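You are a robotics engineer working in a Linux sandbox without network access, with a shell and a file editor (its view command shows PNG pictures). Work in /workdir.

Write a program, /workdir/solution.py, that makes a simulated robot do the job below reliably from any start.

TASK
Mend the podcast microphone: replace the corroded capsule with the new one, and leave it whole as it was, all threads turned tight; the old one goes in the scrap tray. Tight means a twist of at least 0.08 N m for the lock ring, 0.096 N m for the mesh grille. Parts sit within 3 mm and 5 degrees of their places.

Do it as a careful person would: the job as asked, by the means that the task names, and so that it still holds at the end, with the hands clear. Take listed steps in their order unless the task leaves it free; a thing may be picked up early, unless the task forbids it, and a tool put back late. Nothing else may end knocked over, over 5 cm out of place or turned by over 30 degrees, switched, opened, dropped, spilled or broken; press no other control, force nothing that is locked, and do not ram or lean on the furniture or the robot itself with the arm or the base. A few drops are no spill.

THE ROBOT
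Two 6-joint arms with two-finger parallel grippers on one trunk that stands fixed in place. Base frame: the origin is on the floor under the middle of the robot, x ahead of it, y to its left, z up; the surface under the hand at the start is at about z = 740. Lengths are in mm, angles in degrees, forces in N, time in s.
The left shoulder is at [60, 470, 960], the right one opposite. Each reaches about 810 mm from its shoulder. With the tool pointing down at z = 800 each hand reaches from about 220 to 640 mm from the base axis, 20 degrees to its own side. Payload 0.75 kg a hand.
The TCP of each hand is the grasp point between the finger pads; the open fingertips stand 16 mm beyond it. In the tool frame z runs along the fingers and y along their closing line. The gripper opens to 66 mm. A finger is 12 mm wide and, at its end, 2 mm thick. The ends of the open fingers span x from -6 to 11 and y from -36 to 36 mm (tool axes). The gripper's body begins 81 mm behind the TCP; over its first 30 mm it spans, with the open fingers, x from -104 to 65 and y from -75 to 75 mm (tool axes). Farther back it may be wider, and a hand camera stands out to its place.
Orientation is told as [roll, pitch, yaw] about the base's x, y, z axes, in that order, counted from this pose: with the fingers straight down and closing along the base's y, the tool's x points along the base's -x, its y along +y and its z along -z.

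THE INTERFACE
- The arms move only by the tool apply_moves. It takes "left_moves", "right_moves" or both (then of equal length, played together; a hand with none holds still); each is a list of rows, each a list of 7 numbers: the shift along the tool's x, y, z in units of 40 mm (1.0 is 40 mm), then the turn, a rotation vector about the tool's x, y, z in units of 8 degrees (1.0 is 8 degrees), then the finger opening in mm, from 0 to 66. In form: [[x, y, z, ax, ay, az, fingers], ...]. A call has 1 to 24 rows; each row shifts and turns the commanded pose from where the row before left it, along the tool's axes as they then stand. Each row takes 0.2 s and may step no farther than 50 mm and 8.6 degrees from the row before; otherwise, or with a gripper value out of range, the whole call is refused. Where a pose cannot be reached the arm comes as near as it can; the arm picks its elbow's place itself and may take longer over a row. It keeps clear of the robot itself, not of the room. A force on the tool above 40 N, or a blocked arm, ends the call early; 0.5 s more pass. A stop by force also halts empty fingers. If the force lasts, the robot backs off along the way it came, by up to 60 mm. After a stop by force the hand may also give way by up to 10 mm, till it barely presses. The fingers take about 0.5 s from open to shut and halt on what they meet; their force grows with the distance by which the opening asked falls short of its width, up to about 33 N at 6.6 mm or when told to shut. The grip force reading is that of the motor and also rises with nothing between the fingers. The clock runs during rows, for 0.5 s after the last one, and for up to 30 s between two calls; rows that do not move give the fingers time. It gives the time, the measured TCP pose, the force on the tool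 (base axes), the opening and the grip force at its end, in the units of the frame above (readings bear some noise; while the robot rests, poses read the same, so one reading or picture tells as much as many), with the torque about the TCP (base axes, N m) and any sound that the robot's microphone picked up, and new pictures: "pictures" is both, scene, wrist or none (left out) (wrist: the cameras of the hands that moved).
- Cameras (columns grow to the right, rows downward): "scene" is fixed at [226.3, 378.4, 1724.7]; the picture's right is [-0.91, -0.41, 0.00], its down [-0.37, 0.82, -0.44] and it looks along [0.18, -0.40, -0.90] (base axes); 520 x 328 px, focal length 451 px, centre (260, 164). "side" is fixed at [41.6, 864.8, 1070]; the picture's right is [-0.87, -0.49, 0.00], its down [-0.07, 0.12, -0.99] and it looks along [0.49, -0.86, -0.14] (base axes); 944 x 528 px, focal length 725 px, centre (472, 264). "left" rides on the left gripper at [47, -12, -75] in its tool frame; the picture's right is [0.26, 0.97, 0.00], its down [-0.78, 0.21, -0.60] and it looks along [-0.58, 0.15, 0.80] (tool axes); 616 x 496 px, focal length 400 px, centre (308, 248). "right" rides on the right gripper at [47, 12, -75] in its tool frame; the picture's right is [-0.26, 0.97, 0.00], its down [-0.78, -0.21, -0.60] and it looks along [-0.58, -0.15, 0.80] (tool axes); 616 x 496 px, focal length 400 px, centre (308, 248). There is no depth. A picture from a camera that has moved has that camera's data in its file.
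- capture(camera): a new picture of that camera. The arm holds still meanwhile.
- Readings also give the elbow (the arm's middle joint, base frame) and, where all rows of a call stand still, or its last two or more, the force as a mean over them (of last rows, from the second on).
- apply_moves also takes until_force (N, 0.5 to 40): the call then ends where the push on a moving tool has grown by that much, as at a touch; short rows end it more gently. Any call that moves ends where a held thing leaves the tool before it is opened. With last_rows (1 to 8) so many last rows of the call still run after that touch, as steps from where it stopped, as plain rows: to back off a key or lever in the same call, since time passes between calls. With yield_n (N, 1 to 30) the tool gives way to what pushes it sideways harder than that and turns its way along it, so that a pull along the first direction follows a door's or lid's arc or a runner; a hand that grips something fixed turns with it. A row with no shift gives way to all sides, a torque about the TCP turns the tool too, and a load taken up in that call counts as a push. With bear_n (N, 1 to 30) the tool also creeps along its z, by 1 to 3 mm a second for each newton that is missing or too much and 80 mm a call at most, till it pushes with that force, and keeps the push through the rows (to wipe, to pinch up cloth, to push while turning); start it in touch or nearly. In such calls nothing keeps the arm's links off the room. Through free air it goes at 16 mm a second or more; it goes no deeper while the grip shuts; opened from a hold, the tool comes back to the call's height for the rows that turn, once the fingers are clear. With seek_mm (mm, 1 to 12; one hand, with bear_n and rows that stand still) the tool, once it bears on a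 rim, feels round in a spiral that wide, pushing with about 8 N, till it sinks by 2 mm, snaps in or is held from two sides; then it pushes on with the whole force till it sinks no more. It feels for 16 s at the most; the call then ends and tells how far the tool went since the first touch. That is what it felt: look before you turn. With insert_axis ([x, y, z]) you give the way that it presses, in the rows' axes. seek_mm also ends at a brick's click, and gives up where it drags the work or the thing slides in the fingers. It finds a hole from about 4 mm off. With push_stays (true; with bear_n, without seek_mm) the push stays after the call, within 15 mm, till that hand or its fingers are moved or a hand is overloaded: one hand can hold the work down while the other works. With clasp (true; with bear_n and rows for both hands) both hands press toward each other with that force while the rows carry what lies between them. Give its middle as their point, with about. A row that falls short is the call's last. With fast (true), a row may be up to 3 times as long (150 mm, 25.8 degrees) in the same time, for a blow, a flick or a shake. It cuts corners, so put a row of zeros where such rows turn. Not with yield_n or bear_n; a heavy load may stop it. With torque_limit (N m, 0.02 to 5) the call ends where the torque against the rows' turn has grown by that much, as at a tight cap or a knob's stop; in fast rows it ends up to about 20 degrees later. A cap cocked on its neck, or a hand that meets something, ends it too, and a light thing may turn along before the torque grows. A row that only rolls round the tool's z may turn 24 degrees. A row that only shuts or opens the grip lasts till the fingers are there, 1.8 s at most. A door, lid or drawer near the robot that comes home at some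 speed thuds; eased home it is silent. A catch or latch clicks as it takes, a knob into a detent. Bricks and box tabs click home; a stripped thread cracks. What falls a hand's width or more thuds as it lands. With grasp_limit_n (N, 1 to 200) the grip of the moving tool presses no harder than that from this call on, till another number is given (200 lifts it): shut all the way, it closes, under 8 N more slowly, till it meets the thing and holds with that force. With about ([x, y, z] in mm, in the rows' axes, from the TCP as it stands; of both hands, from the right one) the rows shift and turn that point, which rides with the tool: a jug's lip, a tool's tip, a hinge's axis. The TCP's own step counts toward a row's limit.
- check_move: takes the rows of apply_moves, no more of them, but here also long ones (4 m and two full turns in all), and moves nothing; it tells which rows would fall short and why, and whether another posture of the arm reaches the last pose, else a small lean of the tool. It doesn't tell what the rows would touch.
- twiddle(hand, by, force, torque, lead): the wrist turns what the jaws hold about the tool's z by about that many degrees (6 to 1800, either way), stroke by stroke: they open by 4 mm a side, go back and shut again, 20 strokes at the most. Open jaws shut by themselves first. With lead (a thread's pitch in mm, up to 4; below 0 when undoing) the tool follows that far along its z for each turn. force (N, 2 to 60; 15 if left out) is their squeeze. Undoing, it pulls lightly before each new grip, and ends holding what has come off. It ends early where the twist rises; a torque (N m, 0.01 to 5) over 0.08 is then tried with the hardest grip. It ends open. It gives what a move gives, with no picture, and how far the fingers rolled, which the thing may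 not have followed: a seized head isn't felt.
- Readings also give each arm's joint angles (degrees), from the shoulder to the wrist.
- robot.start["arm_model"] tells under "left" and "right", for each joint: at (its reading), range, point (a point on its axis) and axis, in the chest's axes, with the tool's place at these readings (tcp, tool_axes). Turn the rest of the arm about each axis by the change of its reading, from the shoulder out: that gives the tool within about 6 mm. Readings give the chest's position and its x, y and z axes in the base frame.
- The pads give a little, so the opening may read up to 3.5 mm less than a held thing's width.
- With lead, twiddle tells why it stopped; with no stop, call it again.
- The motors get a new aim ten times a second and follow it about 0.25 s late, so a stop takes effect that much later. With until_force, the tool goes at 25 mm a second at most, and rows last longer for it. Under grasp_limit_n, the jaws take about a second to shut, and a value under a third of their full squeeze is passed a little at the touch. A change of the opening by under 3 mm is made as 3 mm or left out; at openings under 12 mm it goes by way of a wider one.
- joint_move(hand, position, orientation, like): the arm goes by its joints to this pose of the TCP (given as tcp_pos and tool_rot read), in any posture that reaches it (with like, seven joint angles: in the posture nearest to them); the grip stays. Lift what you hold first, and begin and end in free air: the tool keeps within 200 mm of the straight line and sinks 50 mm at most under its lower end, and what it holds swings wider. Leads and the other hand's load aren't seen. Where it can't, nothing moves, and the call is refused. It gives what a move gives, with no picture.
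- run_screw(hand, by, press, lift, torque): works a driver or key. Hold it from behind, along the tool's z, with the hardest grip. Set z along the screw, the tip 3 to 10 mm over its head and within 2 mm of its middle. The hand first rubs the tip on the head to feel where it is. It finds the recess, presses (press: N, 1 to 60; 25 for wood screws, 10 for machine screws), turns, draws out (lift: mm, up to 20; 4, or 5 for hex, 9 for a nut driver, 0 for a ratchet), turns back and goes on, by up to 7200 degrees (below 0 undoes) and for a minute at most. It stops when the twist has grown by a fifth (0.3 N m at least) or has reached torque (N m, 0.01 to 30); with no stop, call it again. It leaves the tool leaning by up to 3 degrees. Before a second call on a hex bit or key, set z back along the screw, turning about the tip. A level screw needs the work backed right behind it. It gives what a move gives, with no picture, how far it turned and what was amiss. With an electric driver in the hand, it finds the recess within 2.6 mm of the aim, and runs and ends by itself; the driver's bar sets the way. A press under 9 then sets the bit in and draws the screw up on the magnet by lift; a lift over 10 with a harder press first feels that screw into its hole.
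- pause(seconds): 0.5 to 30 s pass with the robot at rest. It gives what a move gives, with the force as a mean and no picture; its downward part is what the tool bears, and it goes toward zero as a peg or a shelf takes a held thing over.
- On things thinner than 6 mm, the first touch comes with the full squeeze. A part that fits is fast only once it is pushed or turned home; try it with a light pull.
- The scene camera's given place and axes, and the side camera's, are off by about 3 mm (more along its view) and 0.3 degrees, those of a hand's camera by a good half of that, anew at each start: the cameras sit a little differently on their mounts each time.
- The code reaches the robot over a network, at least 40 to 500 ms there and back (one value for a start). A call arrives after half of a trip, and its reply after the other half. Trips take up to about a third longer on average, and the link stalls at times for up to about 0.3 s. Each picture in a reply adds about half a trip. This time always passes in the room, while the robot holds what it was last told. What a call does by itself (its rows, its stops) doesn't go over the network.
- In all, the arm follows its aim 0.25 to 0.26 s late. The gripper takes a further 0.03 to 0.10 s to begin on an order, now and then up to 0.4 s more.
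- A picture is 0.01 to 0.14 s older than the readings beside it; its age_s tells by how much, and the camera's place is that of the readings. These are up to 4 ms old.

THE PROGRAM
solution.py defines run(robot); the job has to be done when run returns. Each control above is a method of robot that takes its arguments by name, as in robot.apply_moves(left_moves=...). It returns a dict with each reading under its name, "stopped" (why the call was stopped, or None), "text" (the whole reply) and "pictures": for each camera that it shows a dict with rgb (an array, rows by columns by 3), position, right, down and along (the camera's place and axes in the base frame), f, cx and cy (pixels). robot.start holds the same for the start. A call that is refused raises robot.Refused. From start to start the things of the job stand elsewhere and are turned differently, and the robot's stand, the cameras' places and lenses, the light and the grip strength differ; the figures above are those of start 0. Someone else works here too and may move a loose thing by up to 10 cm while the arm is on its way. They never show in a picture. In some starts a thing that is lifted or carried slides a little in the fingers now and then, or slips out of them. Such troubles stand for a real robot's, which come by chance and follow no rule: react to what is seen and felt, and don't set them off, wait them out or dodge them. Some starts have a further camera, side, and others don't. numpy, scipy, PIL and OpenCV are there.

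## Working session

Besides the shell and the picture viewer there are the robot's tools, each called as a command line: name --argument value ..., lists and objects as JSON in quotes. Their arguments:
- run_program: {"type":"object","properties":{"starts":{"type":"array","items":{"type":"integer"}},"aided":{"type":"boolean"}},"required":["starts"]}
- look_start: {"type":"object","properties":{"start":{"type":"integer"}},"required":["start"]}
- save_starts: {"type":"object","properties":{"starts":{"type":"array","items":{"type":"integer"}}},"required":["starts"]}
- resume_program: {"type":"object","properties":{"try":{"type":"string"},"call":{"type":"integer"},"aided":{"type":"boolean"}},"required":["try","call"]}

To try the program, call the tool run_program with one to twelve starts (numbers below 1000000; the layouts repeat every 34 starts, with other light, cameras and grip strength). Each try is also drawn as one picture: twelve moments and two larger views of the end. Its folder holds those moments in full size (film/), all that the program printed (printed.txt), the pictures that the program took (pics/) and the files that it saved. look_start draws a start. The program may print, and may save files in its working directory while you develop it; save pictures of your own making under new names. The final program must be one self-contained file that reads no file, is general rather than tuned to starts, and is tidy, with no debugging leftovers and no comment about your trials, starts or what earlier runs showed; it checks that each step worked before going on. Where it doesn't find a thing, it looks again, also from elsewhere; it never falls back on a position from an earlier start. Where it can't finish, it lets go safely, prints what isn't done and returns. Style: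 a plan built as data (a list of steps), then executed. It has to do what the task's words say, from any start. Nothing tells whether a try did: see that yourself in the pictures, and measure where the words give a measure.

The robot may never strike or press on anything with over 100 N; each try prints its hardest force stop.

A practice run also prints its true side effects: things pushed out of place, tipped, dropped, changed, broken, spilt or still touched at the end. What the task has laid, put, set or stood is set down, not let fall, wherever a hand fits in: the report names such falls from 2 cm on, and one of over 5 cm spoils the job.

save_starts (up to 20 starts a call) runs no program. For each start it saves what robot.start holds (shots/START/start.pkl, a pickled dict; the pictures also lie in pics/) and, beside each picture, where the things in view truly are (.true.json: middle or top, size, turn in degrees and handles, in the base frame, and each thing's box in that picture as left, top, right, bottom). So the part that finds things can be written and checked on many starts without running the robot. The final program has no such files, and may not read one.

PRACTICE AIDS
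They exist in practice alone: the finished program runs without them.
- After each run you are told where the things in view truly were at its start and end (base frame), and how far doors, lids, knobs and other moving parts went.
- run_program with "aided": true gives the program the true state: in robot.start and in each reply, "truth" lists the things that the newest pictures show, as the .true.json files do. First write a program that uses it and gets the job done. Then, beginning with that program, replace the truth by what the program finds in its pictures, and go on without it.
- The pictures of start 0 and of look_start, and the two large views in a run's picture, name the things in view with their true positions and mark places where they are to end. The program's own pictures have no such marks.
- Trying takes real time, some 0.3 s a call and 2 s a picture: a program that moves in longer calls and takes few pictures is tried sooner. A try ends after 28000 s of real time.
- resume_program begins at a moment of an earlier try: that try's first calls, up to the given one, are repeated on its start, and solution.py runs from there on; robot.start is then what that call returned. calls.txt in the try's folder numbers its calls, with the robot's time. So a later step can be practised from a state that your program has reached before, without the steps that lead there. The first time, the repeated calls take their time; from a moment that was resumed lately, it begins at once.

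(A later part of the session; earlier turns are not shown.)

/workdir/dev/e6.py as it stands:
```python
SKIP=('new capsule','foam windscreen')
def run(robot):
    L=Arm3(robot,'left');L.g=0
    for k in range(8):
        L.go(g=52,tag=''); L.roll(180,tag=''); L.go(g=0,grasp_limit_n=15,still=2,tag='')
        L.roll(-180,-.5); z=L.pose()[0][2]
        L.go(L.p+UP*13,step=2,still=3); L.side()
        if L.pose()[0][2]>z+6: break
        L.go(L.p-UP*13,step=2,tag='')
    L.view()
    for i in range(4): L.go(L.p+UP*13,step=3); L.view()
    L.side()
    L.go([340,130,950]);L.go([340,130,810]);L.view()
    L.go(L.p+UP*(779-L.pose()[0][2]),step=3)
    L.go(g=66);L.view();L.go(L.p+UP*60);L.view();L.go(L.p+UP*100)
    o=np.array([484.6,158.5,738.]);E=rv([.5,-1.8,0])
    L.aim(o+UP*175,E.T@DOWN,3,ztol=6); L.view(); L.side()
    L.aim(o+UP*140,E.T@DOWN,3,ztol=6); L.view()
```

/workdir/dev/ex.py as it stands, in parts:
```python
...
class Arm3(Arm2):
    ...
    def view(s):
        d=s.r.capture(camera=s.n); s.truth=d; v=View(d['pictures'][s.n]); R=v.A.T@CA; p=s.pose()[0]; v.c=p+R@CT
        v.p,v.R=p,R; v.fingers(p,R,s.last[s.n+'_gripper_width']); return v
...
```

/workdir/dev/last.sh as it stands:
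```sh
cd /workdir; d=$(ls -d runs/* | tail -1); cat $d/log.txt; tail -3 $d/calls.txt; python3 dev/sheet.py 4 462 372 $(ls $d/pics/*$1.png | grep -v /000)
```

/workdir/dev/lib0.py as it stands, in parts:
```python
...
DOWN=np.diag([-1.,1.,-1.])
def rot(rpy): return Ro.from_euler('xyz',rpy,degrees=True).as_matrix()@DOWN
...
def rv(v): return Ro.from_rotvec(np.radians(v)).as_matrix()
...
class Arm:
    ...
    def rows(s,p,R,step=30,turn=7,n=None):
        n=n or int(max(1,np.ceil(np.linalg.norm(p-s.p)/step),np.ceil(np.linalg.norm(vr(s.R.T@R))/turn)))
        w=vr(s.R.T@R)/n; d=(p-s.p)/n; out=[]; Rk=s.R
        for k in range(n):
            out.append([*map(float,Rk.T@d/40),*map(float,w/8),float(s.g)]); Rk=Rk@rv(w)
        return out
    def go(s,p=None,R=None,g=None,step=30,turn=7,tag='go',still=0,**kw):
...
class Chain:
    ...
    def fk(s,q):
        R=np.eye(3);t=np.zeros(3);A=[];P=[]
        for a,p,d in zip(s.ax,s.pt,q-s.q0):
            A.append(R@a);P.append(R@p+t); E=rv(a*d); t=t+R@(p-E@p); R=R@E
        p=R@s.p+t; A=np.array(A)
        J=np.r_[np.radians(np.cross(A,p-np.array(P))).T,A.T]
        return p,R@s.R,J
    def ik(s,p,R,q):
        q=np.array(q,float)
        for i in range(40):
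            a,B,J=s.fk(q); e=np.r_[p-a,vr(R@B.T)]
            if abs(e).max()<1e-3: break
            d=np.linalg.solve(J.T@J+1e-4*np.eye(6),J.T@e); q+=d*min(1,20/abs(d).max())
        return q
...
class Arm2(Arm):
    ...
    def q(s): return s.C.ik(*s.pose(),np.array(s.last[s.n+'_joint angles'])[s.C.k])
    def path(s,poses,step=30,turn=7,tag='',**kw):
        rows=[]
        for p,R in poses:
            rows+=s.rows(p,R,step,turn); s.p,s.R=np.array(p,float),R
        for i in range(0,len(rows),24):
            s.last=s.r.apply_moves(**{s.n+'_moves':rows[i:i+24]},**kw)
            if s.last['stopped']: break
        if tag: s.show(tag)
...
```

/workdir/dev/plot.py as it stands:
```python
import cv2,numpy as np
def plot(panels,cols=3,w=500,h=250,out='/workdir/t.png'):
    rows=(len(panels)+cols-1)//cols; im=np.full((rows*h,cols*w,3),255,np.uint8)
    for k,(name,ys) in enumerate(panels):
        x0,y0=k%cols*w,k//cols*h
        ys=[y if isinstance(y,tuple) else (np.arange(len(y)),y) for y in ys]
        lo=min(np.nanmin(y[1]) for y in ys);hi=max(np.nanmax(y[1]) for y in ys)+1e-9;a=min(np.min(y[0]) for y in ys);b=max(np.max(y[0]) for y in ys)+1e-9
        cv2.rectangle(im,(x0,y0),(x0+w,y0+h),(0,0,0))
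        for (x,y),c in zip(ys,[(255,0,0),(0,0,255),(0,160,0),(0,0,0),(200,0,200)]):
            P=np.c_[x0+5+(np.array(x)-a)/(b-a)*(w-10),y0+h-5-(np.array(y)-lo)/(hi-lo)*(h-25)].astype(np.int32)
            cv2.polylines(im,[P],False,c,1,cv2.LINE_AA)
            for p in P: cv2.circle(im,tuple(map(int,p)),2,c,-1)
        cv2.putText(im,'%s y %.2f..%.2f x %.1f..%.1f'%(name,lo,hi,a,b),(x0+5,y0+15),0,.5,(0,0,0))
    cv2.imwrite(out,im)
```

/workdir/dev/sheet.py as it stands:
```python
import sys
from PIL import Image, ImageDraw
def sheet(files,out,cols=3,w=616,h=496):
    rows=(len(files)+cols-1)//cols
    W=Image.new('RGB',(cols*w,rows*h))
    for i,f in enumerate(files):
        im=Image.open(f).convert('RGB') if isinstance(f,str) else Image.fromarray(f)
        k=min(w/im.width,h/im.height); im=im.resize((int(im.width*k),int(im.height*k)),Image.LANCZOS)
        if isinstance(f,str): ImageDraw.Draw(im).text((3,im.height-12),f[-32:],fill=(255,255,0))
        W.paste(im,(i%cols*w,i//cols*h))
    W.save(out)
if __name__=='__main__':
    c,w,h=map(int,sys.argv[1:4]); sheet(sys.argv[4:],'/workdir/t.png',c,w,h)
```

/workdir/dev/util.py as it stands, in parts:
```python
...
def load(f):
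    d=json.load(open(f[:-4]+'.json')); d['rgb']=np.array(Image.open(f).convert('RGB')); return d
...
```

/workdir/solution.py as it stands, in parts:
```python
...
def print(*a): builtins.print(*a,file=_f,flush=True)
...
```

```bash
bash /workdir/dev/last.sh left
```

```text
roll 153.4 [484.4 159.  883.3] [-0.8, 1.4, 39.8] dz -2.1 lag -0.4 F [-0.7, 1.0, 0.7] T -0.07 w 40.0 15.8 
go 156.1 [483.  159.8 887.1] [0.0, 1.5, 40.0] dz -11.3 lag -0.2 F [0.7, -0.8, -5.3] T -0.08 w 40.0 15.7 
     T podcast microphone [484.0, 155.0, 797.0] [108.0, 108.0, 113.0] -47.0 0 [740.0, 853.0]
     T mesh grille [483.0, 157.0, 871.0] [41.0, 41.0, 58.0] 42.0 1 [842.0, 901.0]
roll 168.5 [483.7 158.2 883.6] [-0.7, 1.3, 39.9] dz -2.3 lag -0.3 F [-2.6, 1.0, 0.3] T -0.12 w 40.0 15.3 
go 171.2 [483.  159.5 888.3] [0.0, 1.4, 40.2] dz -10.6 lag -0.0 F [-1.3, 1.3, -4.5] T -0.06 w 39.9 15.3 
     T podcast microphone [484.0, 155.0, 797.0] [108.0, 108.0, 113.0] -47.0 0 [740.0, 853.0]
     T mesh grille [483.0, 156.0, 872.0] [41.0, 41.0, 58.0] -137.0 2 [842.0, 902.0]
roll 183.3 [480.7 155.8 883.7] [-1.8, 0.3, -27.2] dz -2.7 lag -67.4 F [-0.2, -1.2, 1.1] T -0.14 w 5.6 1.3 stopped in row 10 (left hand): the held thing left the tool; the commanded pose is now the measured one
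go 186.0 [475.3 157.  886.5] [-1.5, 1.9, -27.3] dz -12.9 lag -67.5 F [-6.4, 3.2, -4.1] T -0.06 w 0.0 26.3 
     T podcast microphone [488.0, 140.0, 803.0] [108.0, 108.0, 113.0] -22.0 9 [738.0, 869.0]
     T mesh grille [498.0, 138.0, 873.0] [41.0, 41.0, 58.0] -120.0 9 [841.0, 906.0]
roll 198.9 [478.  145.2 887. ] [-2.2, -1.0, -28.7] dz 0.1 lag -68.9 F [1.0, -3.6, -0.8] T -0.07 w 39.7 12.9 
go 201.5 [475.5 150.1 889.7] [-2.0, 0.6, -28.3] dz -10.2 lag -68.5 F [-2.9, 0.0, -5.0] T -0.1 w 39.8 13.3 
     T podcast microphone [476.0, 143.0, 800.0] [108.0, 108.0, 113.0] -18.0 4 [738.0, 862.0]
     T mesh grille [471.0, 149.0, 873.0] [41.0, 41.0, 58.0] -21.0 10 [839.0, 906.0]
roll 214.5 [480.1 147.  888.1] [-2.3, -1.1, -28.3] dz 0.7 lag -68.5 F [4.9, -5.6, 1.7] T -0.11 w 39.7 13.1 
go 217.1 [476.3 151.6 890. ] [-2.0, 0.6, -27.9] dz -10.4 lag -68.1 F [-1.7, -0.2, -5.1] T -0.1 w 39.8 13.8 
     T podcast microphone [479.0, 145.0, 800.0] [108.0, 108.0, 113.0] -13.0 4 [738.0, 861.0]
     T mesh grille [473.0, 150.0, 872.0] [41.0, 41.0, 58.0] 48.0 10 [840.0, 905.0]
roll 229.2 [469.4 136.3 886.8] [0.5, -2.8, -117.8] dz -1.1 lag -157.9 F [-2.3, -0.7, -0.8] T -0.02 w 1.6 0.7 stopped in row 8 (left hand): the held thing left the tool; the commanded pose is now the measured one
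go 231.8 [465.9 136.8 892.5] [-0.7, -2.5, -118.1] dz -8.4 lag -158.2 F [-5.5, 1.0, -4.7] T -0.01 w 0.0 25.7 
     T podcast microphone [490.0, 146.0, 800.0] [108.0, 108.0, 113.0] -3.0 4 [738.0, 862.0]
     T mesh grille [492.0, 151.0, 870.0] [41.0, 41.0, 58.0] -63.0 4 [839.0, 901.0]
roll 242.4 [465.6 129.  888.8] [1.0, -2.5, -118.4] dz 0.4 lag -158.5 F [-1.6, -1.9, 0.3] T -0.16 w 8.0 0.7 stopped in row 9 (left hand): the held thing left the tool; the commanded pose is now the measured one
go 245.1 [458.9 126.4 892.1] [-0.2, -2.6, -118.8] dz -9.3 lag -158.9 F [-2.6, 0.8, -3.2] T 0.04 w 0.0 25.5 
     T podcast microphone [486.0, 141.0, 796.0] [108.0, 108.0, 113.0] 3.0 0 [740.0, 853.0]
     T mesh grille [486.0, 141.0, 867.0] [41.0, 41.0, 58.0] -77.0 0 [838.0, 896.0]
roll 258.5 [461.8 125.5 889. ] [-2.4, -1.3, -35.3] dz 0.1 lag -75.5 F [-5.6, 2.3, 1.0] T -0.17 w 0.0 12.9 
go 261.2 [461.4 127.6 895.8] [-2.3, -0.3, -34.7] dz -6.1 lag -74.9 F [-5.5, 2.3, -3.6] T -0.1 w 0.0 13.0 
     T podcast microphone [484.0, 138.0, 796.0] [108.0, 108.0, 113.0] 7.0 0 [740.0, 853.0]
     T mesh grille [484.0, 138.0, 867.0] [41.0, 41.0, 58.0] -20.0 0 [838.0, 896.0]
go 263.4 [460.3 129.2 902.4] [-2.2, 0.4, -34.7] dz -12.5 lag -74.9 F [-0.2, -0.5, -5.1] T -0.09 w 0.0 13.2 
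go 265.3 [460.3 129.7 914.9] [-2.2, 0.4, -34.7] dz -13.0 lag -74.9 F [-0.2, 0.6, -4.6] T -0.07 w 0.0 12.8 
go 267.2 [459.8 130.4 928.4] [-2.2, 0.4, -34.7] dz -12.5 lag -74.9 F [-0.9, -0.6, -4.6] T -0.08 w 0.0 13.0 
go 269.2 [459.7 131.4 941. ] [-2.2, 0.4, -34.7] dz -12.9 lag -74.9 F [0.0, -0.2, -4.3] T -0.08 w 0.0 12.6 
     T podcast microphone [484.0, 138.0, 796.0] [108.0, 108.0, 113.0] 7.0 0 [740.0, 853.0]
     T mesh grille [484.0, 138.0, 867.0] [41.0, 41.0, 58.0] -20.0 0 [838.0, 896.0]
go 271.3 [399.3 260.4 940.9] [-2.4, -0.9, -34.0] dz -9.1 lag -74.2 F [7.4, -5.7, -0.4] T 0.08 w 0.0 13.4 
go 273.0 [403.6 256.3 810.1] [-2.4, -2.1, -33.7] dz 0.1 lag -73.9 F [1.3, -0.1, 2.6] T 0.05 w 0.0 13.4 
go 276.1 [403.5 253.9 776.7] [-2.4, -1.8, -33.7] dz -2.2 lag -73.9 F [-2.1, 1.8, 2.7] T 0.02 w 0.0 12.9 
go 277.4 [404.4 253.2 776.6] [-2.3, -2.1, -33.9] dz -2.3 lag -74.1 F [-0.2, 0.4, 2.4] T 0.06 w 65.9 0.2 
go 278.7 [395.1 258.5 824.8] [-2.5, -0.4, -34.4] dz -14.1 lag -74.6 F [-0.6, 0.6, -4.5] T -0.07 w 65.9 0.0 
go 280.4 [393.  261.5 923.8] [-2.6, -0.4, -34.7] dz -15.1 lag -74.9 F [0.1, 0.4, -4.6] T -0.06 w 65.9 0.0 
aim 5 at [380.2 -11.3 919.3] miss [-104.4 -169.8    6.3] [ 3.11 -2.79  0.29] 
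     T podcast microphone [484.0, 138.0, 796.0] [108.0, 108.0, 113.0] 7.0 0 [740.0, 853.0]
     T mesh grille [484.0, 138.0, 867.0] [41.0, 41.0, 58.0] -20.0 0 [838.0, 896.0]
aim 5 at [383.8  -8.  922. ] miss [-100.8 -166.5   44. ] [ 3.21 -2.79  0.29] 
198 293.6 s apply_moves
199 294.5 s apply_moves
200 294.7 s capture
```

View /workdir/t.png

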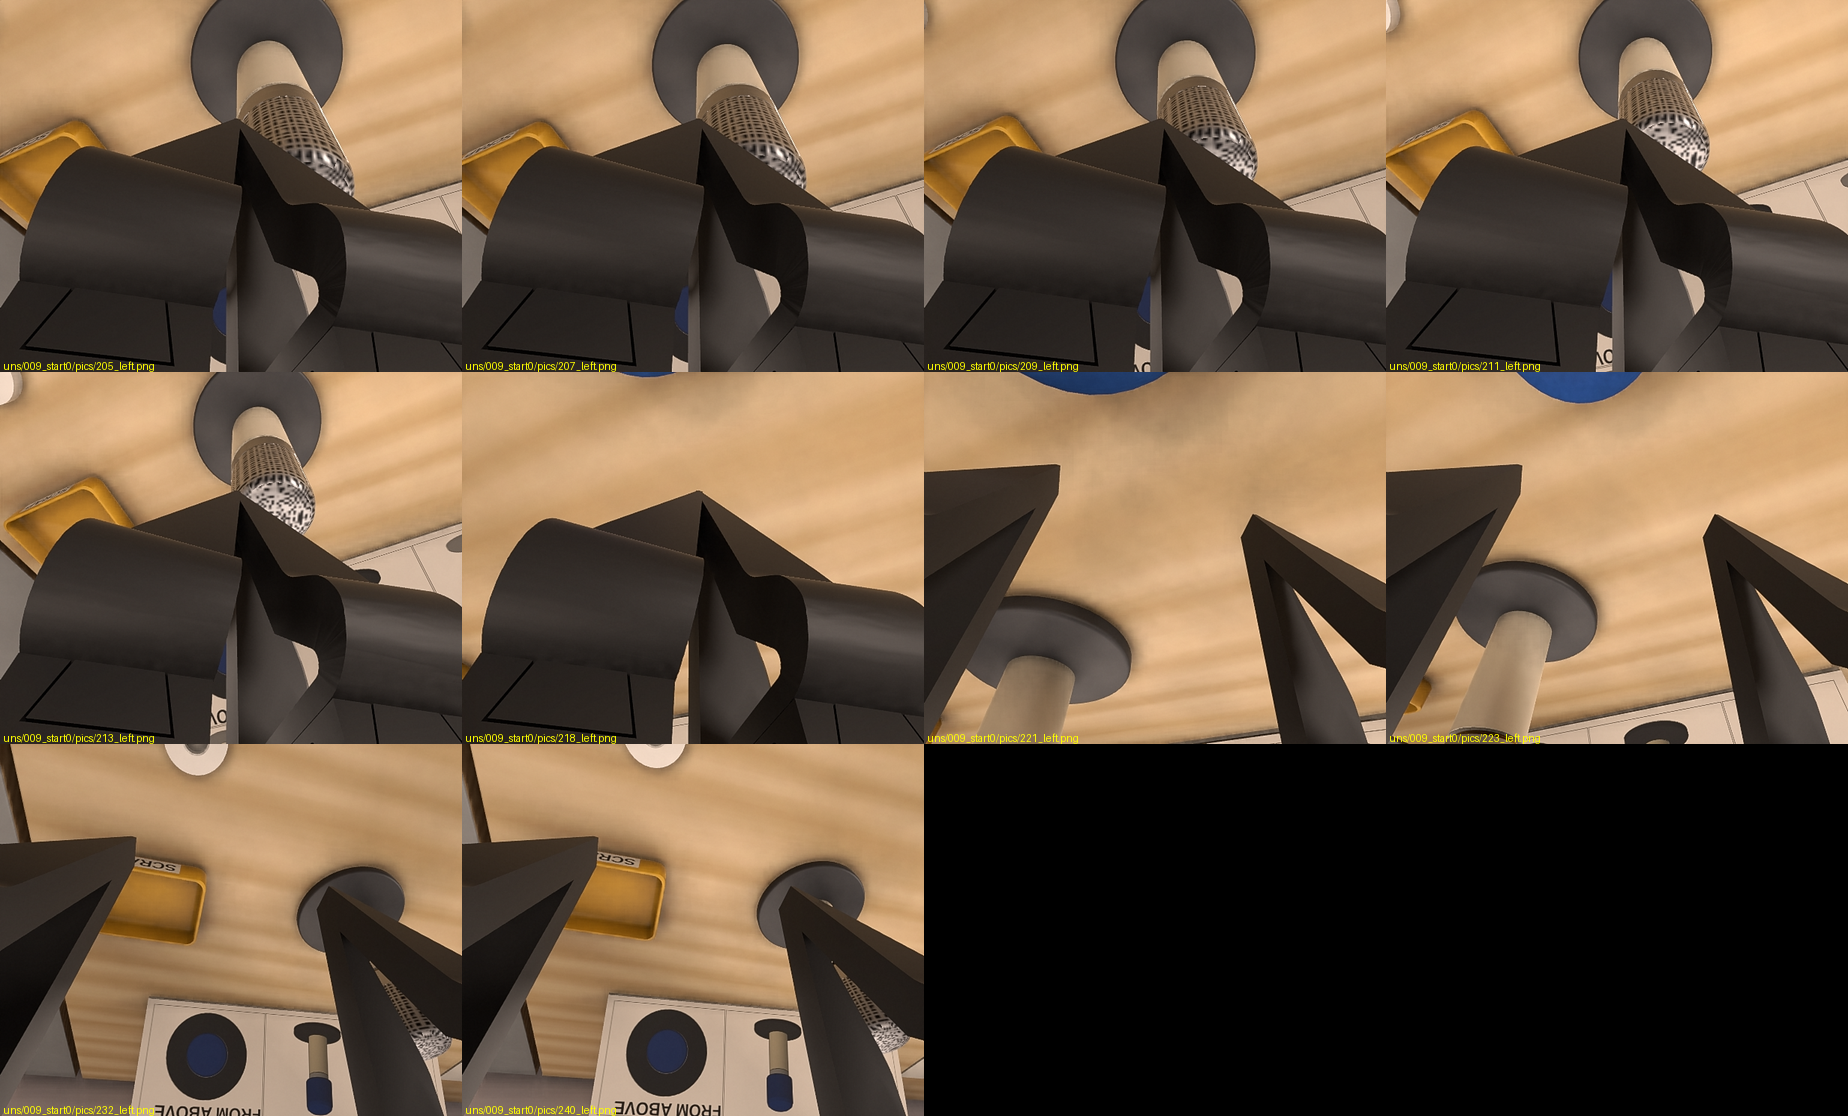

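```bash
cd /workdir; sed -n 111,118p runs/009_start0/calls.txt | tr '\n' ';'
python3 - <<'E'
s=open('dev/e6.py').read()
a=s.index('    for k in range(8)');b=s.index('    L.view()\n    for i')
open('dev/e6.py','w').write(s[:a]+s[b:])
E
cat dev/lib0.py dev/vis0.py dev/ex.py dev/e6.py > solution.py
```

```text
111 143.3 s apply_moves;112 144.2 s apply_moves;113 147.9 s apply_moves;114 149.8 s apply_moves;115 153.4 s apply_moves;116 156.1 s apply_moves;117 156.3 s capture;118 158.4 s apply_moves;
```

resume_program --try "009_start0" --call 116 --aided true

```text
start 0: the program ran to its end; ended at 182 s after 26 calls; force stops 0; side effects: none; picture: runs/010_start0/film.png
truly, at the start (base frame, mm): podcast microphone middle [479.0, 156.0, 796.0], turned -60.0 degrees; new capsule middle [294.0, -88.0, 755.0], turned -145.0 degrees; foam windscreen middle [479.0, 156.0, 876.0], turned -60.0 degrees; mesh grille middle [479.0, 156.0, 864.0], turned -60.0 degrees; scrap tray top [502.0, -70.0, 744.0], turned -90.0 degrees; capsule holder middle [362.0, -40.0, 746.0], turned 90.0 degrees; scrap tray middle [502.0, -70.0, 753.0], turned -90.0 degrees; red plug middle [408.0, -425.0, 745.0], turned 90.0 degrees; black keycap middle [362.0, 456.0, 745.0], turned -84.0 degrees
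truly, at the end (base frame, mm): podcast microphone middle [484.0, 155.0, 796.0], turned -47.0 degrees; new capsule middle [294.0, -88.0, 755.0], turned -145.0 degrees; foam windscreen middle [337.0, 267.0, 769.0], turned -62.0 degrees; lock ring middle [484.0, 155.0, 852.0], turned -47.0 degrees; mesh grille middle [346.0, 118.0, 769.0], turned 43.0 degrees; corroded capsule middle [485.0, 155.0, 859.0], turned -46.0 degrees; scrap tray top [502.0, -70.0, 744.0], turned -90.0 degrees; scrap tray middle [502.0, -70.0, 753.0], turned -90.0 degrees; leaflet middle [754.0, 153.0, 873.0], turned -88.0 degrees; capsule holder middle [362.0, -40.0, 746.0], turned 90.0 degrees; red plug middle [408.0, -425.0, 745.0], turned 90.0 degrees; red plug middle [408.0, -465.0, 745.0], turned 90.0 degrees; jog wheel middle [542.0, 450.0, 748.0], turned 90.0 degrees; red patch lead middle [524.0, -445.0, 742.0]
```

```bash
bash /workdir/dev/last.sh left
```

```text
go 158.0 [482.9 159.8 895.3] [0.4, 1.6, 40.0] dz -4.6 lag -0.0 F [1.8, -1.9, -7.0] T -0.04 w 40.0 15.9 
go 160.0 [481.5 160.9 908.1] [0.9, 1.8, 40.1] dz -4.8 lag 0.1 F [-0.7, 0.2, -5.2] T -0.03 w 40.0 16.1 
go 161.9 [481.6 160.6 921.1] [0.9, 1.8, 40.0] dz -4.8 lag -0.0 F [-0.3, 1.3, -5.4] T -0.06 w 40.0 15.6 
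go 163.8 [481.9 160.5 935.3] [0.9, 1.8, 40.0] dz -3.6 lag -0.0 F [-0.5, 0.2, -4.6] T -0.1 w 40.0 15.2 
     T podcast microphone [484.0, 155.0, 796.0] [108.0, 108.0, 113.0] -47.0 0 [740.0, 853.0]
     T lock ring [484.0, 155.0, 852.0] [33.0, 33.0, 14.0] -47.0 0 [845.0, 859.0]
     T mesh grille [482.0, 157.0, 920.0] [41.0, 41.0, 58.0] 42.0 1 [891.0, 949.0]
     T corroded capsule [485.0, 155.0, 859.0] [25.0, 25.0, 31.0] -46.0 0 [844.0, 875.0]
go 165.9 [342.  128.  953.4] [-0.1, 1.1, 40.0] dz 3.4 lag 0.0 F [7.7, -8.0, -0.3] T -0.1 w 40.0 15.4 
go 167.6 [343.7 127.1 826.3] [-1.5, 0.8, 40.4] dz 16.3 lag 0.4 F [0.8, -1.6, 3.1] T 0.05 w 40.0 16.1 
go 171.7 [347.  123.5 780.6] [-2.0, 0.8, 40.3] dz 17.9 lag 0.3 F [-1.5, 0.9, 10.2] T 0.09 w 40.1 17.0 
go 172.8 [346.  125.2 775. ] [-1.4, 0.8, 40.3] dz 12.3 lag 0.3 F [-0.6, -0.5, 1.9] T 0.0 w 66.0 0.1 
go 174.1 [339.8 131.9 821.8] [0.5, 0.9, 40.2] dz -0.9 lag 0.2 F [-1.2, 0.6, -4.7] T -0.08 w 66.0 0.0 
go 176.0 [338.6 132.4 920.6] [0.7, 0.9, 40.3] dz -2.1 lag 0.3 F [-0.2, 1.8, -4.5] T -0.11 w 66.0 0.1 
aim 3 at [485.6 159.  911.3] miss [ 1.   0.5 -1.7] [ 0.1 -0.1 -0.2] 
     T podcast microphone [484.0, 155.0, 796.0] [108.0, 108.0, 113.0] -47.0 0 [740.0, 853.0]
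     T lock ring [484.0, 155.0, 852.0] [33.0, 33.0, 14.0] -47.0 0 [845.0, 859.0]
     T mesh grille [346.0, 118.0, 769.0] [41.0, 41.0, 58.0] 43.0 0 [740.0, 798.0]
     T corroded capsule [485.0, 155.0, 859.0] [25.0, 25.0, 31.0] -46.0 0 [844.0, 875.0]
aim 1 at [486.8 158.6 879.7] miss [2.2 0.1 1.7] [ 0.2 -0.1 -0.1] 
140 180.4 s capture
141 181.6 s apply_moves
142 181.8 s capture
```

View /workdir/t.png

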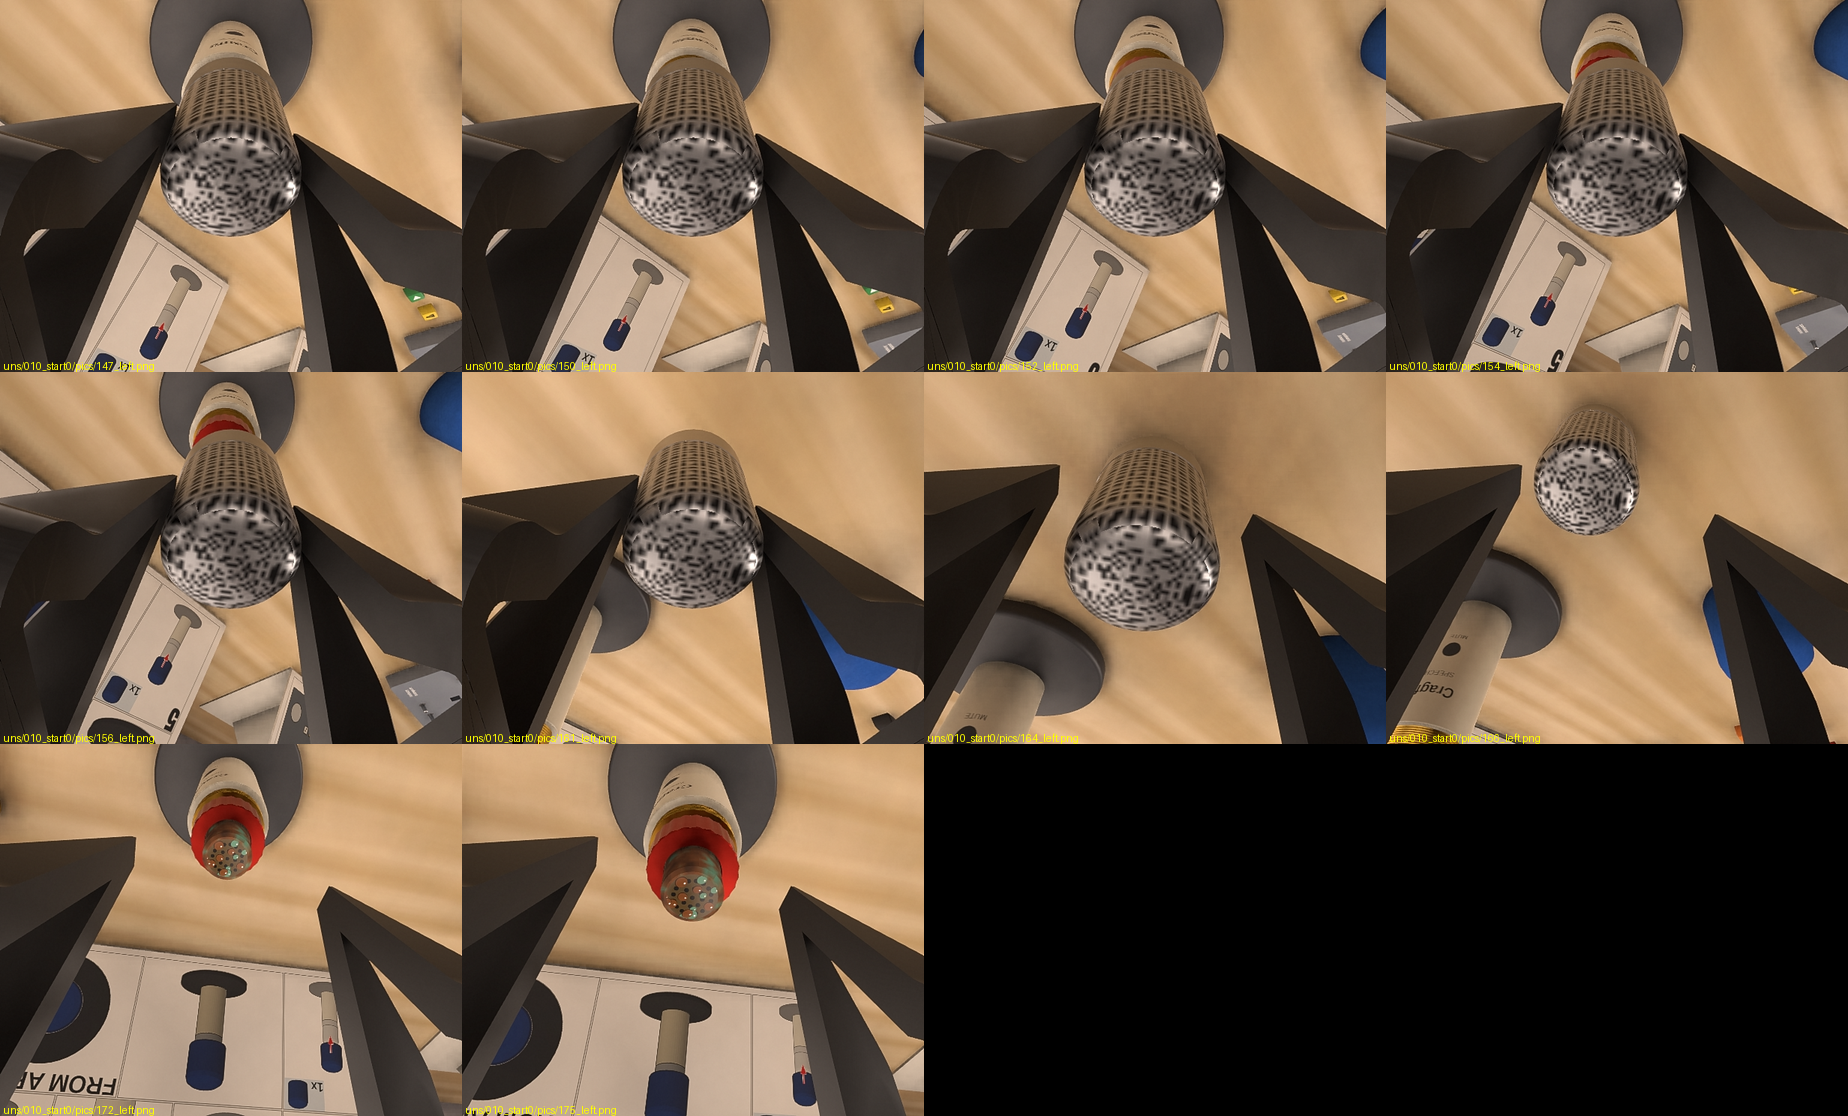

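```bash
cd /workdir
cat > dev/e3.py <<'E'
def run(robot):
    L=Arm2(robot,'left');Rr=Arm2(robot,'right'); log=[]
    for A,P in ((Rr,[300,-300,950]),(L,[330,30,880])):
        P=np.array(P,float)
        A.last=robot.joint_move(hand=A.n,position=list(P),orientation=[0,0,0]); A.p,A.R=P,DOWN
    q0=L.C.ik(P,DOWN,L.q())
    def cmd(qs):
        L.path([L.C.fk(q)[:2] for q in qs]); log.append((qs,L.q(),{k:v for k,v in L.last.items() if k.startswith('left')}))
    for j,st in ((4,.12),(3,.12),(2,.25),(1,.25),(0,.1)):
        for a in np.r_[np.arange(0,8),np.arange(8,-8,-1),np.arange(-8,0)]:
            cmd([q0+a*st*np.eye(6)[j]])
    pickle.dump((q0,log),open('log.pkl','wb'))
E
cat dev/lib0.py dev/e3.py > solution.py
cat > dev/a2.py <<'E'
exec(open('/workdir/dev/lib0.py').read())
import glob,cv2
q0,log=pickle.load(open(sorted(glob.glob('runs/*/log.pkl'))[-1],'rb'))
Q=np.array([np.array(l[2]['left_joint angles'])[[0,1,3,4,5,6]]-q0 for l in log]);QC=np.array([l[0][0]-q0 for l in log]);QI=np.array([l[1]-q0 for l in log])
from plot import plot
plot([('q%d'%(i+1),[QC[:,i],Q[:,i],QI[:,i]]) for i in range(6)],2,800,280)
E
```

```text
(no output)
```

run_program --starts '[0]' --aided true

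```text
start 0: the program ran to its end; ended at 144 s after 162 calls; force stops 0; side effects: none; picture: runs/011_start0/film.png
truly, at the start (base frame, mm): podcast microphone middle [479.0, 156.0, 796.0], turned -60.0 degrees; new capsule middle [294.0, -88.0, 755.0], turned -145.0 degrees; foam windscreen middle [479.0, 156.0, 876.0], turned -60.0 degrees; mesh grille middle [479.0, 156.0, 864.0], turned -60.0 degrees; scrap tray top [502.0, -70.0, 744.0], turned -90.0 degrees; capsule holder middle [362.0, -40.0, 746.0], turned 90.0 degrees; scrap tray middle [502.0, -70.0, 753.0], turned -90.0 degrees; red plug middle [408.0, -425.0, 745.0], turned 90.0 degrees; black keycap middle [362.0, 456.0, 745.0], turned -84.0 degrees
truly, at the end (base frame, mm): podcast microphone middle [479.0, 156.0, 796.0], turned -60.0 degrees; new capsule middle [294.0, -88.0, 755.0], turned -145.0 degrees; foam windscreen middle [479.0, 156.0, 876.0], turned -60.0 degrees; mesh grille middle [479.0, 156.0, 864.0], turned -60.0 degrees; capsule holder middle [362.0, -40.0, 746.0], turned 90.0 degrees; scrap tray middle [502.0, -70.0, 753.0], turned -90.0 degrees; red plug middle [408.0, -425.0, 745.0], turned 90.0 degrees; red plug middle [408.0, -465.0, 745.0], turned 90.0 degrees; red patch lead middle [524.0, -445.0, 742.0]; leaflet middle [754.0, 153.0, 873.0], turned -88.0 degrees; black keycap middle [362.0, 456.0, 745.0], turned -84.0 degrees
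```

```bash
cd /workdir; python3 dev/a2.py
```

```text
(no output)
```

View /workdir/t.png

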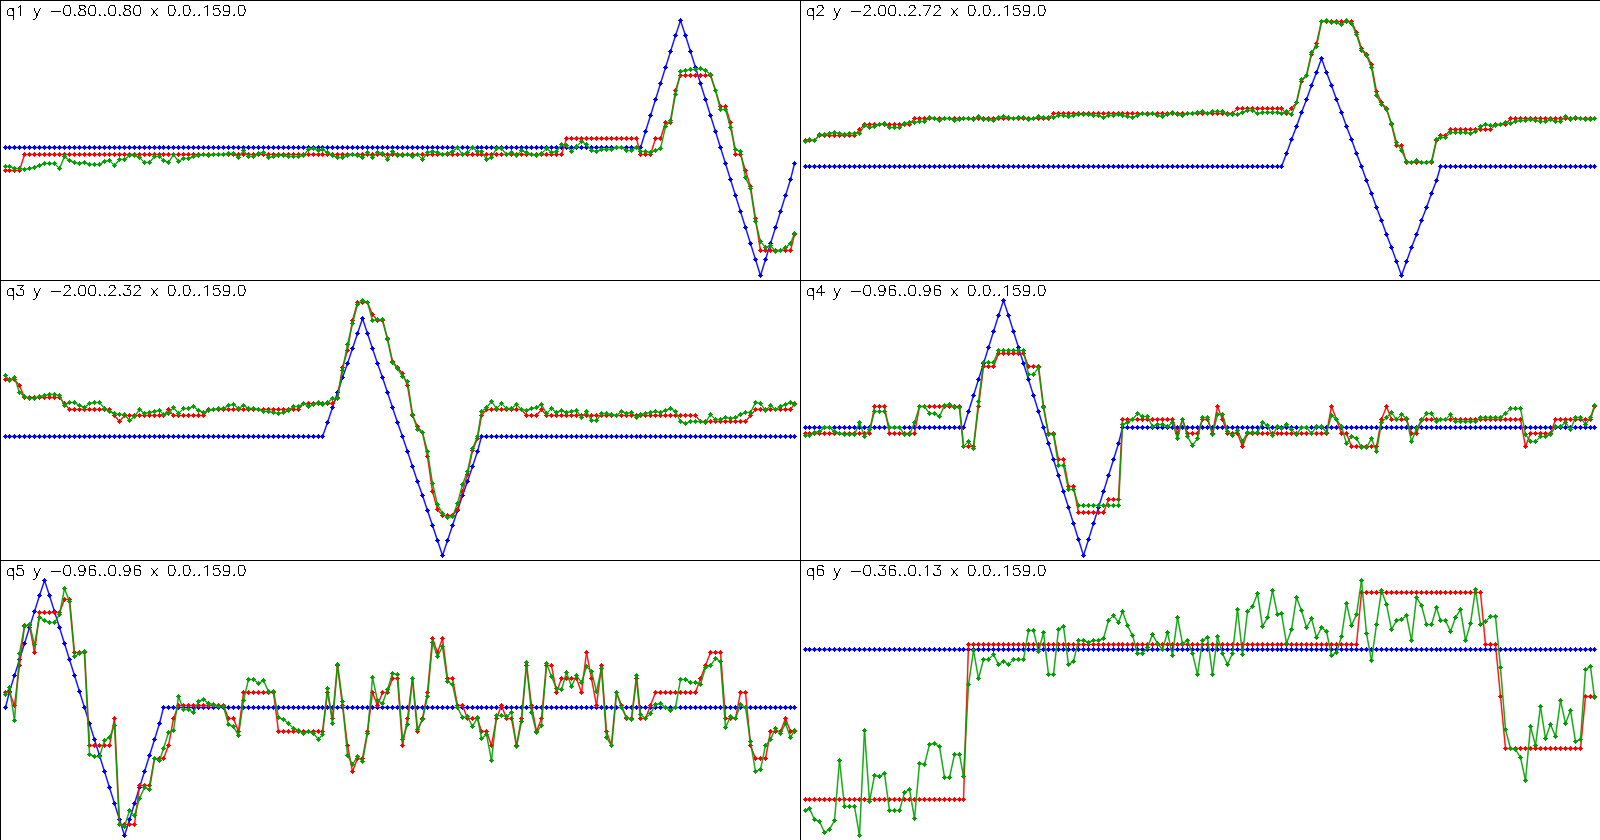

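```bash
cd /workdir; cat > dev/e3.py <<'E'
def run(robot):
    L=Arm2(robot,'left');Rr=Arm2(robot,'right'); log=[]; rng=np.random.default_rng(1)
    for A,P in ((Rr,[330,-400,950]),(L,[330,400,950])):
        P=np.array(P,float)
        A.last=robot.joint_move(hand=A.n,position=list(P),orientation=[0,0,0]); A.p,A.R=P,DOWN
    for A,sg,az in((L,1,-68),(Rr,-1,50)):
        u=rv([0,0,az])@[1,0,0]; t=np.cross([0,0,1],u)
        for r,z,tilt in [(280,950,0),(300,800,0),(380,900,0),(420,800,0),(480,930,0),(500,860,0),(520,800,0),(560,880,0),(575,800,0),(600,930,20),(640,810,20),(690,820,40),(560,820,40),(450,830,-30),(400,850,40)]:
            P=np.array([60,470*sg,z])+u*r; R=rv(-t*tilt)@rot([0,0,az+(rng.uniform(-140,140) if tilt==0 and r>350 else 0)])
            A.go(A.p,rot([0,0,az]),tag='');A.go(P,R,tag='')
            q0=A.C.ik(P,R,A.q()); Wd=np.array([.33,.9,-.7,.15,.35,.35])*[1,1,rng.choice([-1,1]),1,1,1]
            for a in(3,-3,3,-3):
                A.path([A.C.fk(q0+a*k*Wd)[:2] for k in(0,.4,.7,.9,1)])
                log.append((A.n,q0+a*Wd,np.sign(a*Wd),A.q(),A.last['stopped']))
        A.go([330,400*sg,950],DOWN,tag='')
    pickle.dump(log,open('log.pkl','wb'))
E
cat dev/lib0.py dev/e3.py > solution.py
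cat > dev/a5.py <<'E'
exec(open('/workdir/dev/lib0.py').read())
import glob
from plot import plot
st=pickle.load(open('/workdir/shots/0/start.pkl','rb'))
D=[]
for f in sorted(glob.glob('runs/012*/log.pkl')):
  log=pickle.load(open(f,'rb'))
  for n in('left','right'):
    C=Chain(st,n); rows=[]
    for m,qc,s,q,stop in log:
        if m!=n: continue
        if stop: print(stop)
        p,R,J=C.fk(q); g=p-R[:,2]*130; Jg=J[:3]+np.radians(np.cross(J[3:].T,g-p)).T
        lev=-np.degrees(Jg[2]); side=np.cross(J[3:].T,R[:,0])[:,2]
        rows.append(np.c_[q-qc,s,lev,side])
    D.append(np.array(rows))
    for j in range(6):
        e,s,lev,side=D[-1][:,j].T; lev=lev/1000
        X=np.c_[1+0*s,lev,side,-s,-s*abs(lev)]; k=np.linalg.lstsq(X,e,rcond=1e-3)[0]; print(f[5:17],n,j,k,(e-X@k).std().round(2))
plot([('j%d'%(j+1),[(d[:,j,2][i],d[:,j,0][i]) for d in D for i in [np.r_[[k for k in np.argsort(d[:,j,2]) if d[k,j,1]>0],[k for k in np.argsort(-d[:,j,2]) if d[k,j,1]<0]]]]) for j in (1,2,4)],3,520,400)
E
```

```text
(no output)
```

run_program --starts '[0,29]' --aided true

```text
start 0: the program ran to its end; ended at 347 s after 184 calls; force stops 1, the hardest at 40 N; side effects: none; picture: runs/012_start0/film.png
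truly, at the start (base frame, mm): podcast microphone middle [479.0, 156.0, 796.0], turned -60.0 degrees; new capsule middle [294.0, -88.0, 755.0], turned -145.0 degrees; foam windscreen middle [479.0, 156.0, 876.0], turned -60.0 degrees; mesh grille middle [479.0, 156.0, 864.0], turned -60.0 degrees; scrap tray top [502.0, -70.0, 744.0], turned -90.0 degrees; capsule holder middle [362.0, -40.0, 746.0], turned 90.0 degrees; scrap tray middle [502.0, -70.0, 753.0], turned -90.0 degrees; red plug middle [408.0, -425.0, 745.0], turned 90.0 degrees; black keycap middle [362.0, 456.0, 745.0], turned -84.0 degrees
truly, at the end (base frame, mm): podcast microphone middle [479.0, 156.0, 796.0], turned -60.0 degrees; new capsule middle [294.0, -88.0, 755.0], turned -145.0 degrees; foam windscreen middle [479.0, 156.0, 876.0], turned -60.0 degrees; mesh grille middle [479.0, 156.0, 864.0], turned -60.0 degrees; scrap tray top [502.0, -70.0, 744.0], turned -90.0 degrees; capsule holder middle [362.0, -40.0, 746.0], turned 90.0 degrees; scrap tray middle [502.0, -70.0, 753.0], turned -90.0 degrees; red plug middle [408.0, -425.0, 745.0], turned 90.0 degrees; red plug middle [408.0, -465.0, 745.0], turned 90.0 degrees

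start 29: the program ran to its end; ended at 338 s after 184 calls; force stops 3, the hardest at 58 N; side effects: none; picture: runs/012_start29/film.png
truly, at the start (base frame, mm): podcast microphone middle [562.0, 211.0, 796.0], turned -92.0 degrees; new capsule middle [403.0, -47.0, 755.0], turned 121.0 degrees; foam windscreen middle [562.0, 211.0, 876.0], turned -92.0 degrees; mesh grille middle [562.0, 211.0, 864.0], turned -92.0 degrees; scrap tray top [525.0, 21.0, 744.0], turned 167.0 degrees; capsule holder middle [412.0, 10.0, 746.0], turned 90.0 degrees; scrap tray middle [525.0, 21.0, 753.0], turned 167.0 degrees
truly, at the end (base frame, mm): podcast microphone middle [562.0, 211.0, 796.0], turned -92.0 degrees; new capsule middle [188.0, -5.0, 57.0], turned -12.0 degrees; foam windscreen middle [562.0, 211.0, 876.0], turned -92.0 degrees; mesh grille middle [562.0, 211.0, 864.0], turned -92.0 degrees; scrap tray top [525.0, 21.0, 744.0], turned 167.0 degrees; red plug middle [458.0, -375.0, 745.0], turned 90.0 degrees; red plug middle [458.0, -415.0, 745.0], turned 90.0 degrees; capsule holder middle [412.0, 10.0, 746.0], turned 90.0 degrees; scrap tray middle [525.0, 21.0, 753.0], turned 167.0 degrees; red patch lead middle [574.0, -395.0, 742.0]; leaflet middle [789.0, 133.0, 873.0], turned -81.0 degrees; black keycap middle [412.0, 506.0, 745.0], turned -84.0 degrees; orange keycap middle [472.0, 506.0, 745.0], turned -99.0 degrees; jog wheel middle [592.0, 500.0, 748.0], turned 90.0 degrees
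```

```bash
cd /workdir; python3 dev/a5.py
```

```text
012_start0/l left 0 [-1.21  0.    0.    0.35  0.  ] 0.65
012_start0/l left 1 [-8.54  7.83  1.02  0.31  1.43] 9.37
012_start0/l left 2 [ 15.98 -68.49   1.15   1.36  -0.42] 16.03
012_start0/l left 3 [ 9.94 -0.   -4.76  3.7   0.  ] 22.57
012_start0/l left 4 [   5.88 -617.62    3.14    2.77 -121.29] 22.65
012_start0/l left 5 [ -9.86  -0.02 204.27  -4.6   -0.  ] 21.42
012_start0/l right 0 [2.55 0.   0.   0.83 0.  ] 5.54
012_start0/l right 1 [ 23.75 -78.87  -3.91  -0.25   3.43] 9.1
012_start0/l right 2 [-9.58 16.49  6.38  0.52 -1.83] 11.92
012_start0/l right 3 [  -1.29 1276.51   -2.04   -0.56  -68.04] 41.36
012_start0/l right 4 [ 28.62  51.82 -24.34   1.36 -18.07] 19.36
012_start0/l right 5 [   1.14    0.01 -174.75   -1.      0.01] 44.92
012_start29/ left 0 [-1.14  0.    0.    0.34  0.  ] 0.58
012_start29/ left 1 [-2.69  2.96 -5.14  3.39 -5.41] 12.62
012_start29/ left 2 [-50.89 155.12   4.93  -5.12  20.19] 12.21
012_start29/ left 3 [ 3.91 -0.   -1.79  1.07  0.  ] 9.44
012_start29/ left 4 [   8.6  -884.03    5.13    3.27  -63.7 ] 20.51
012_start29/ left 5 [-5.08 -0.01 65.89 -1.03 -0.  ] 9.36
stopped in row 5 (right hand): the force on the tool passed its limit at 42 N (the readings are from after the stop); the commanded pose is now the measured one
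stopped in row 5 (right hand): the force on the tool passed its limit at 58 N (the readings are from after the stop); the commanded pose is now the measured one
012_start29/ right 0 [-0.45  0.    0.    0.35  0.  ] 0.89
012_start29/ right 1 [ 15.89 -20.31  -5.42   1.31  -2.22] 8.62
012_start29/ right 2 [-16.42  54.4    4.4    7.01 -25.08] 5.65
012_start29/ right 3 [-0.63 -0.   -0.08  0.19  0.  ] 2.03
012_start29/ right 4 [  -0.91 -645.37   -1.82    2.91  -74.71] 13.84
012_start29/ right 5 [ 0.37  0.   -2.95  0.2   0.  ] 1.98
```

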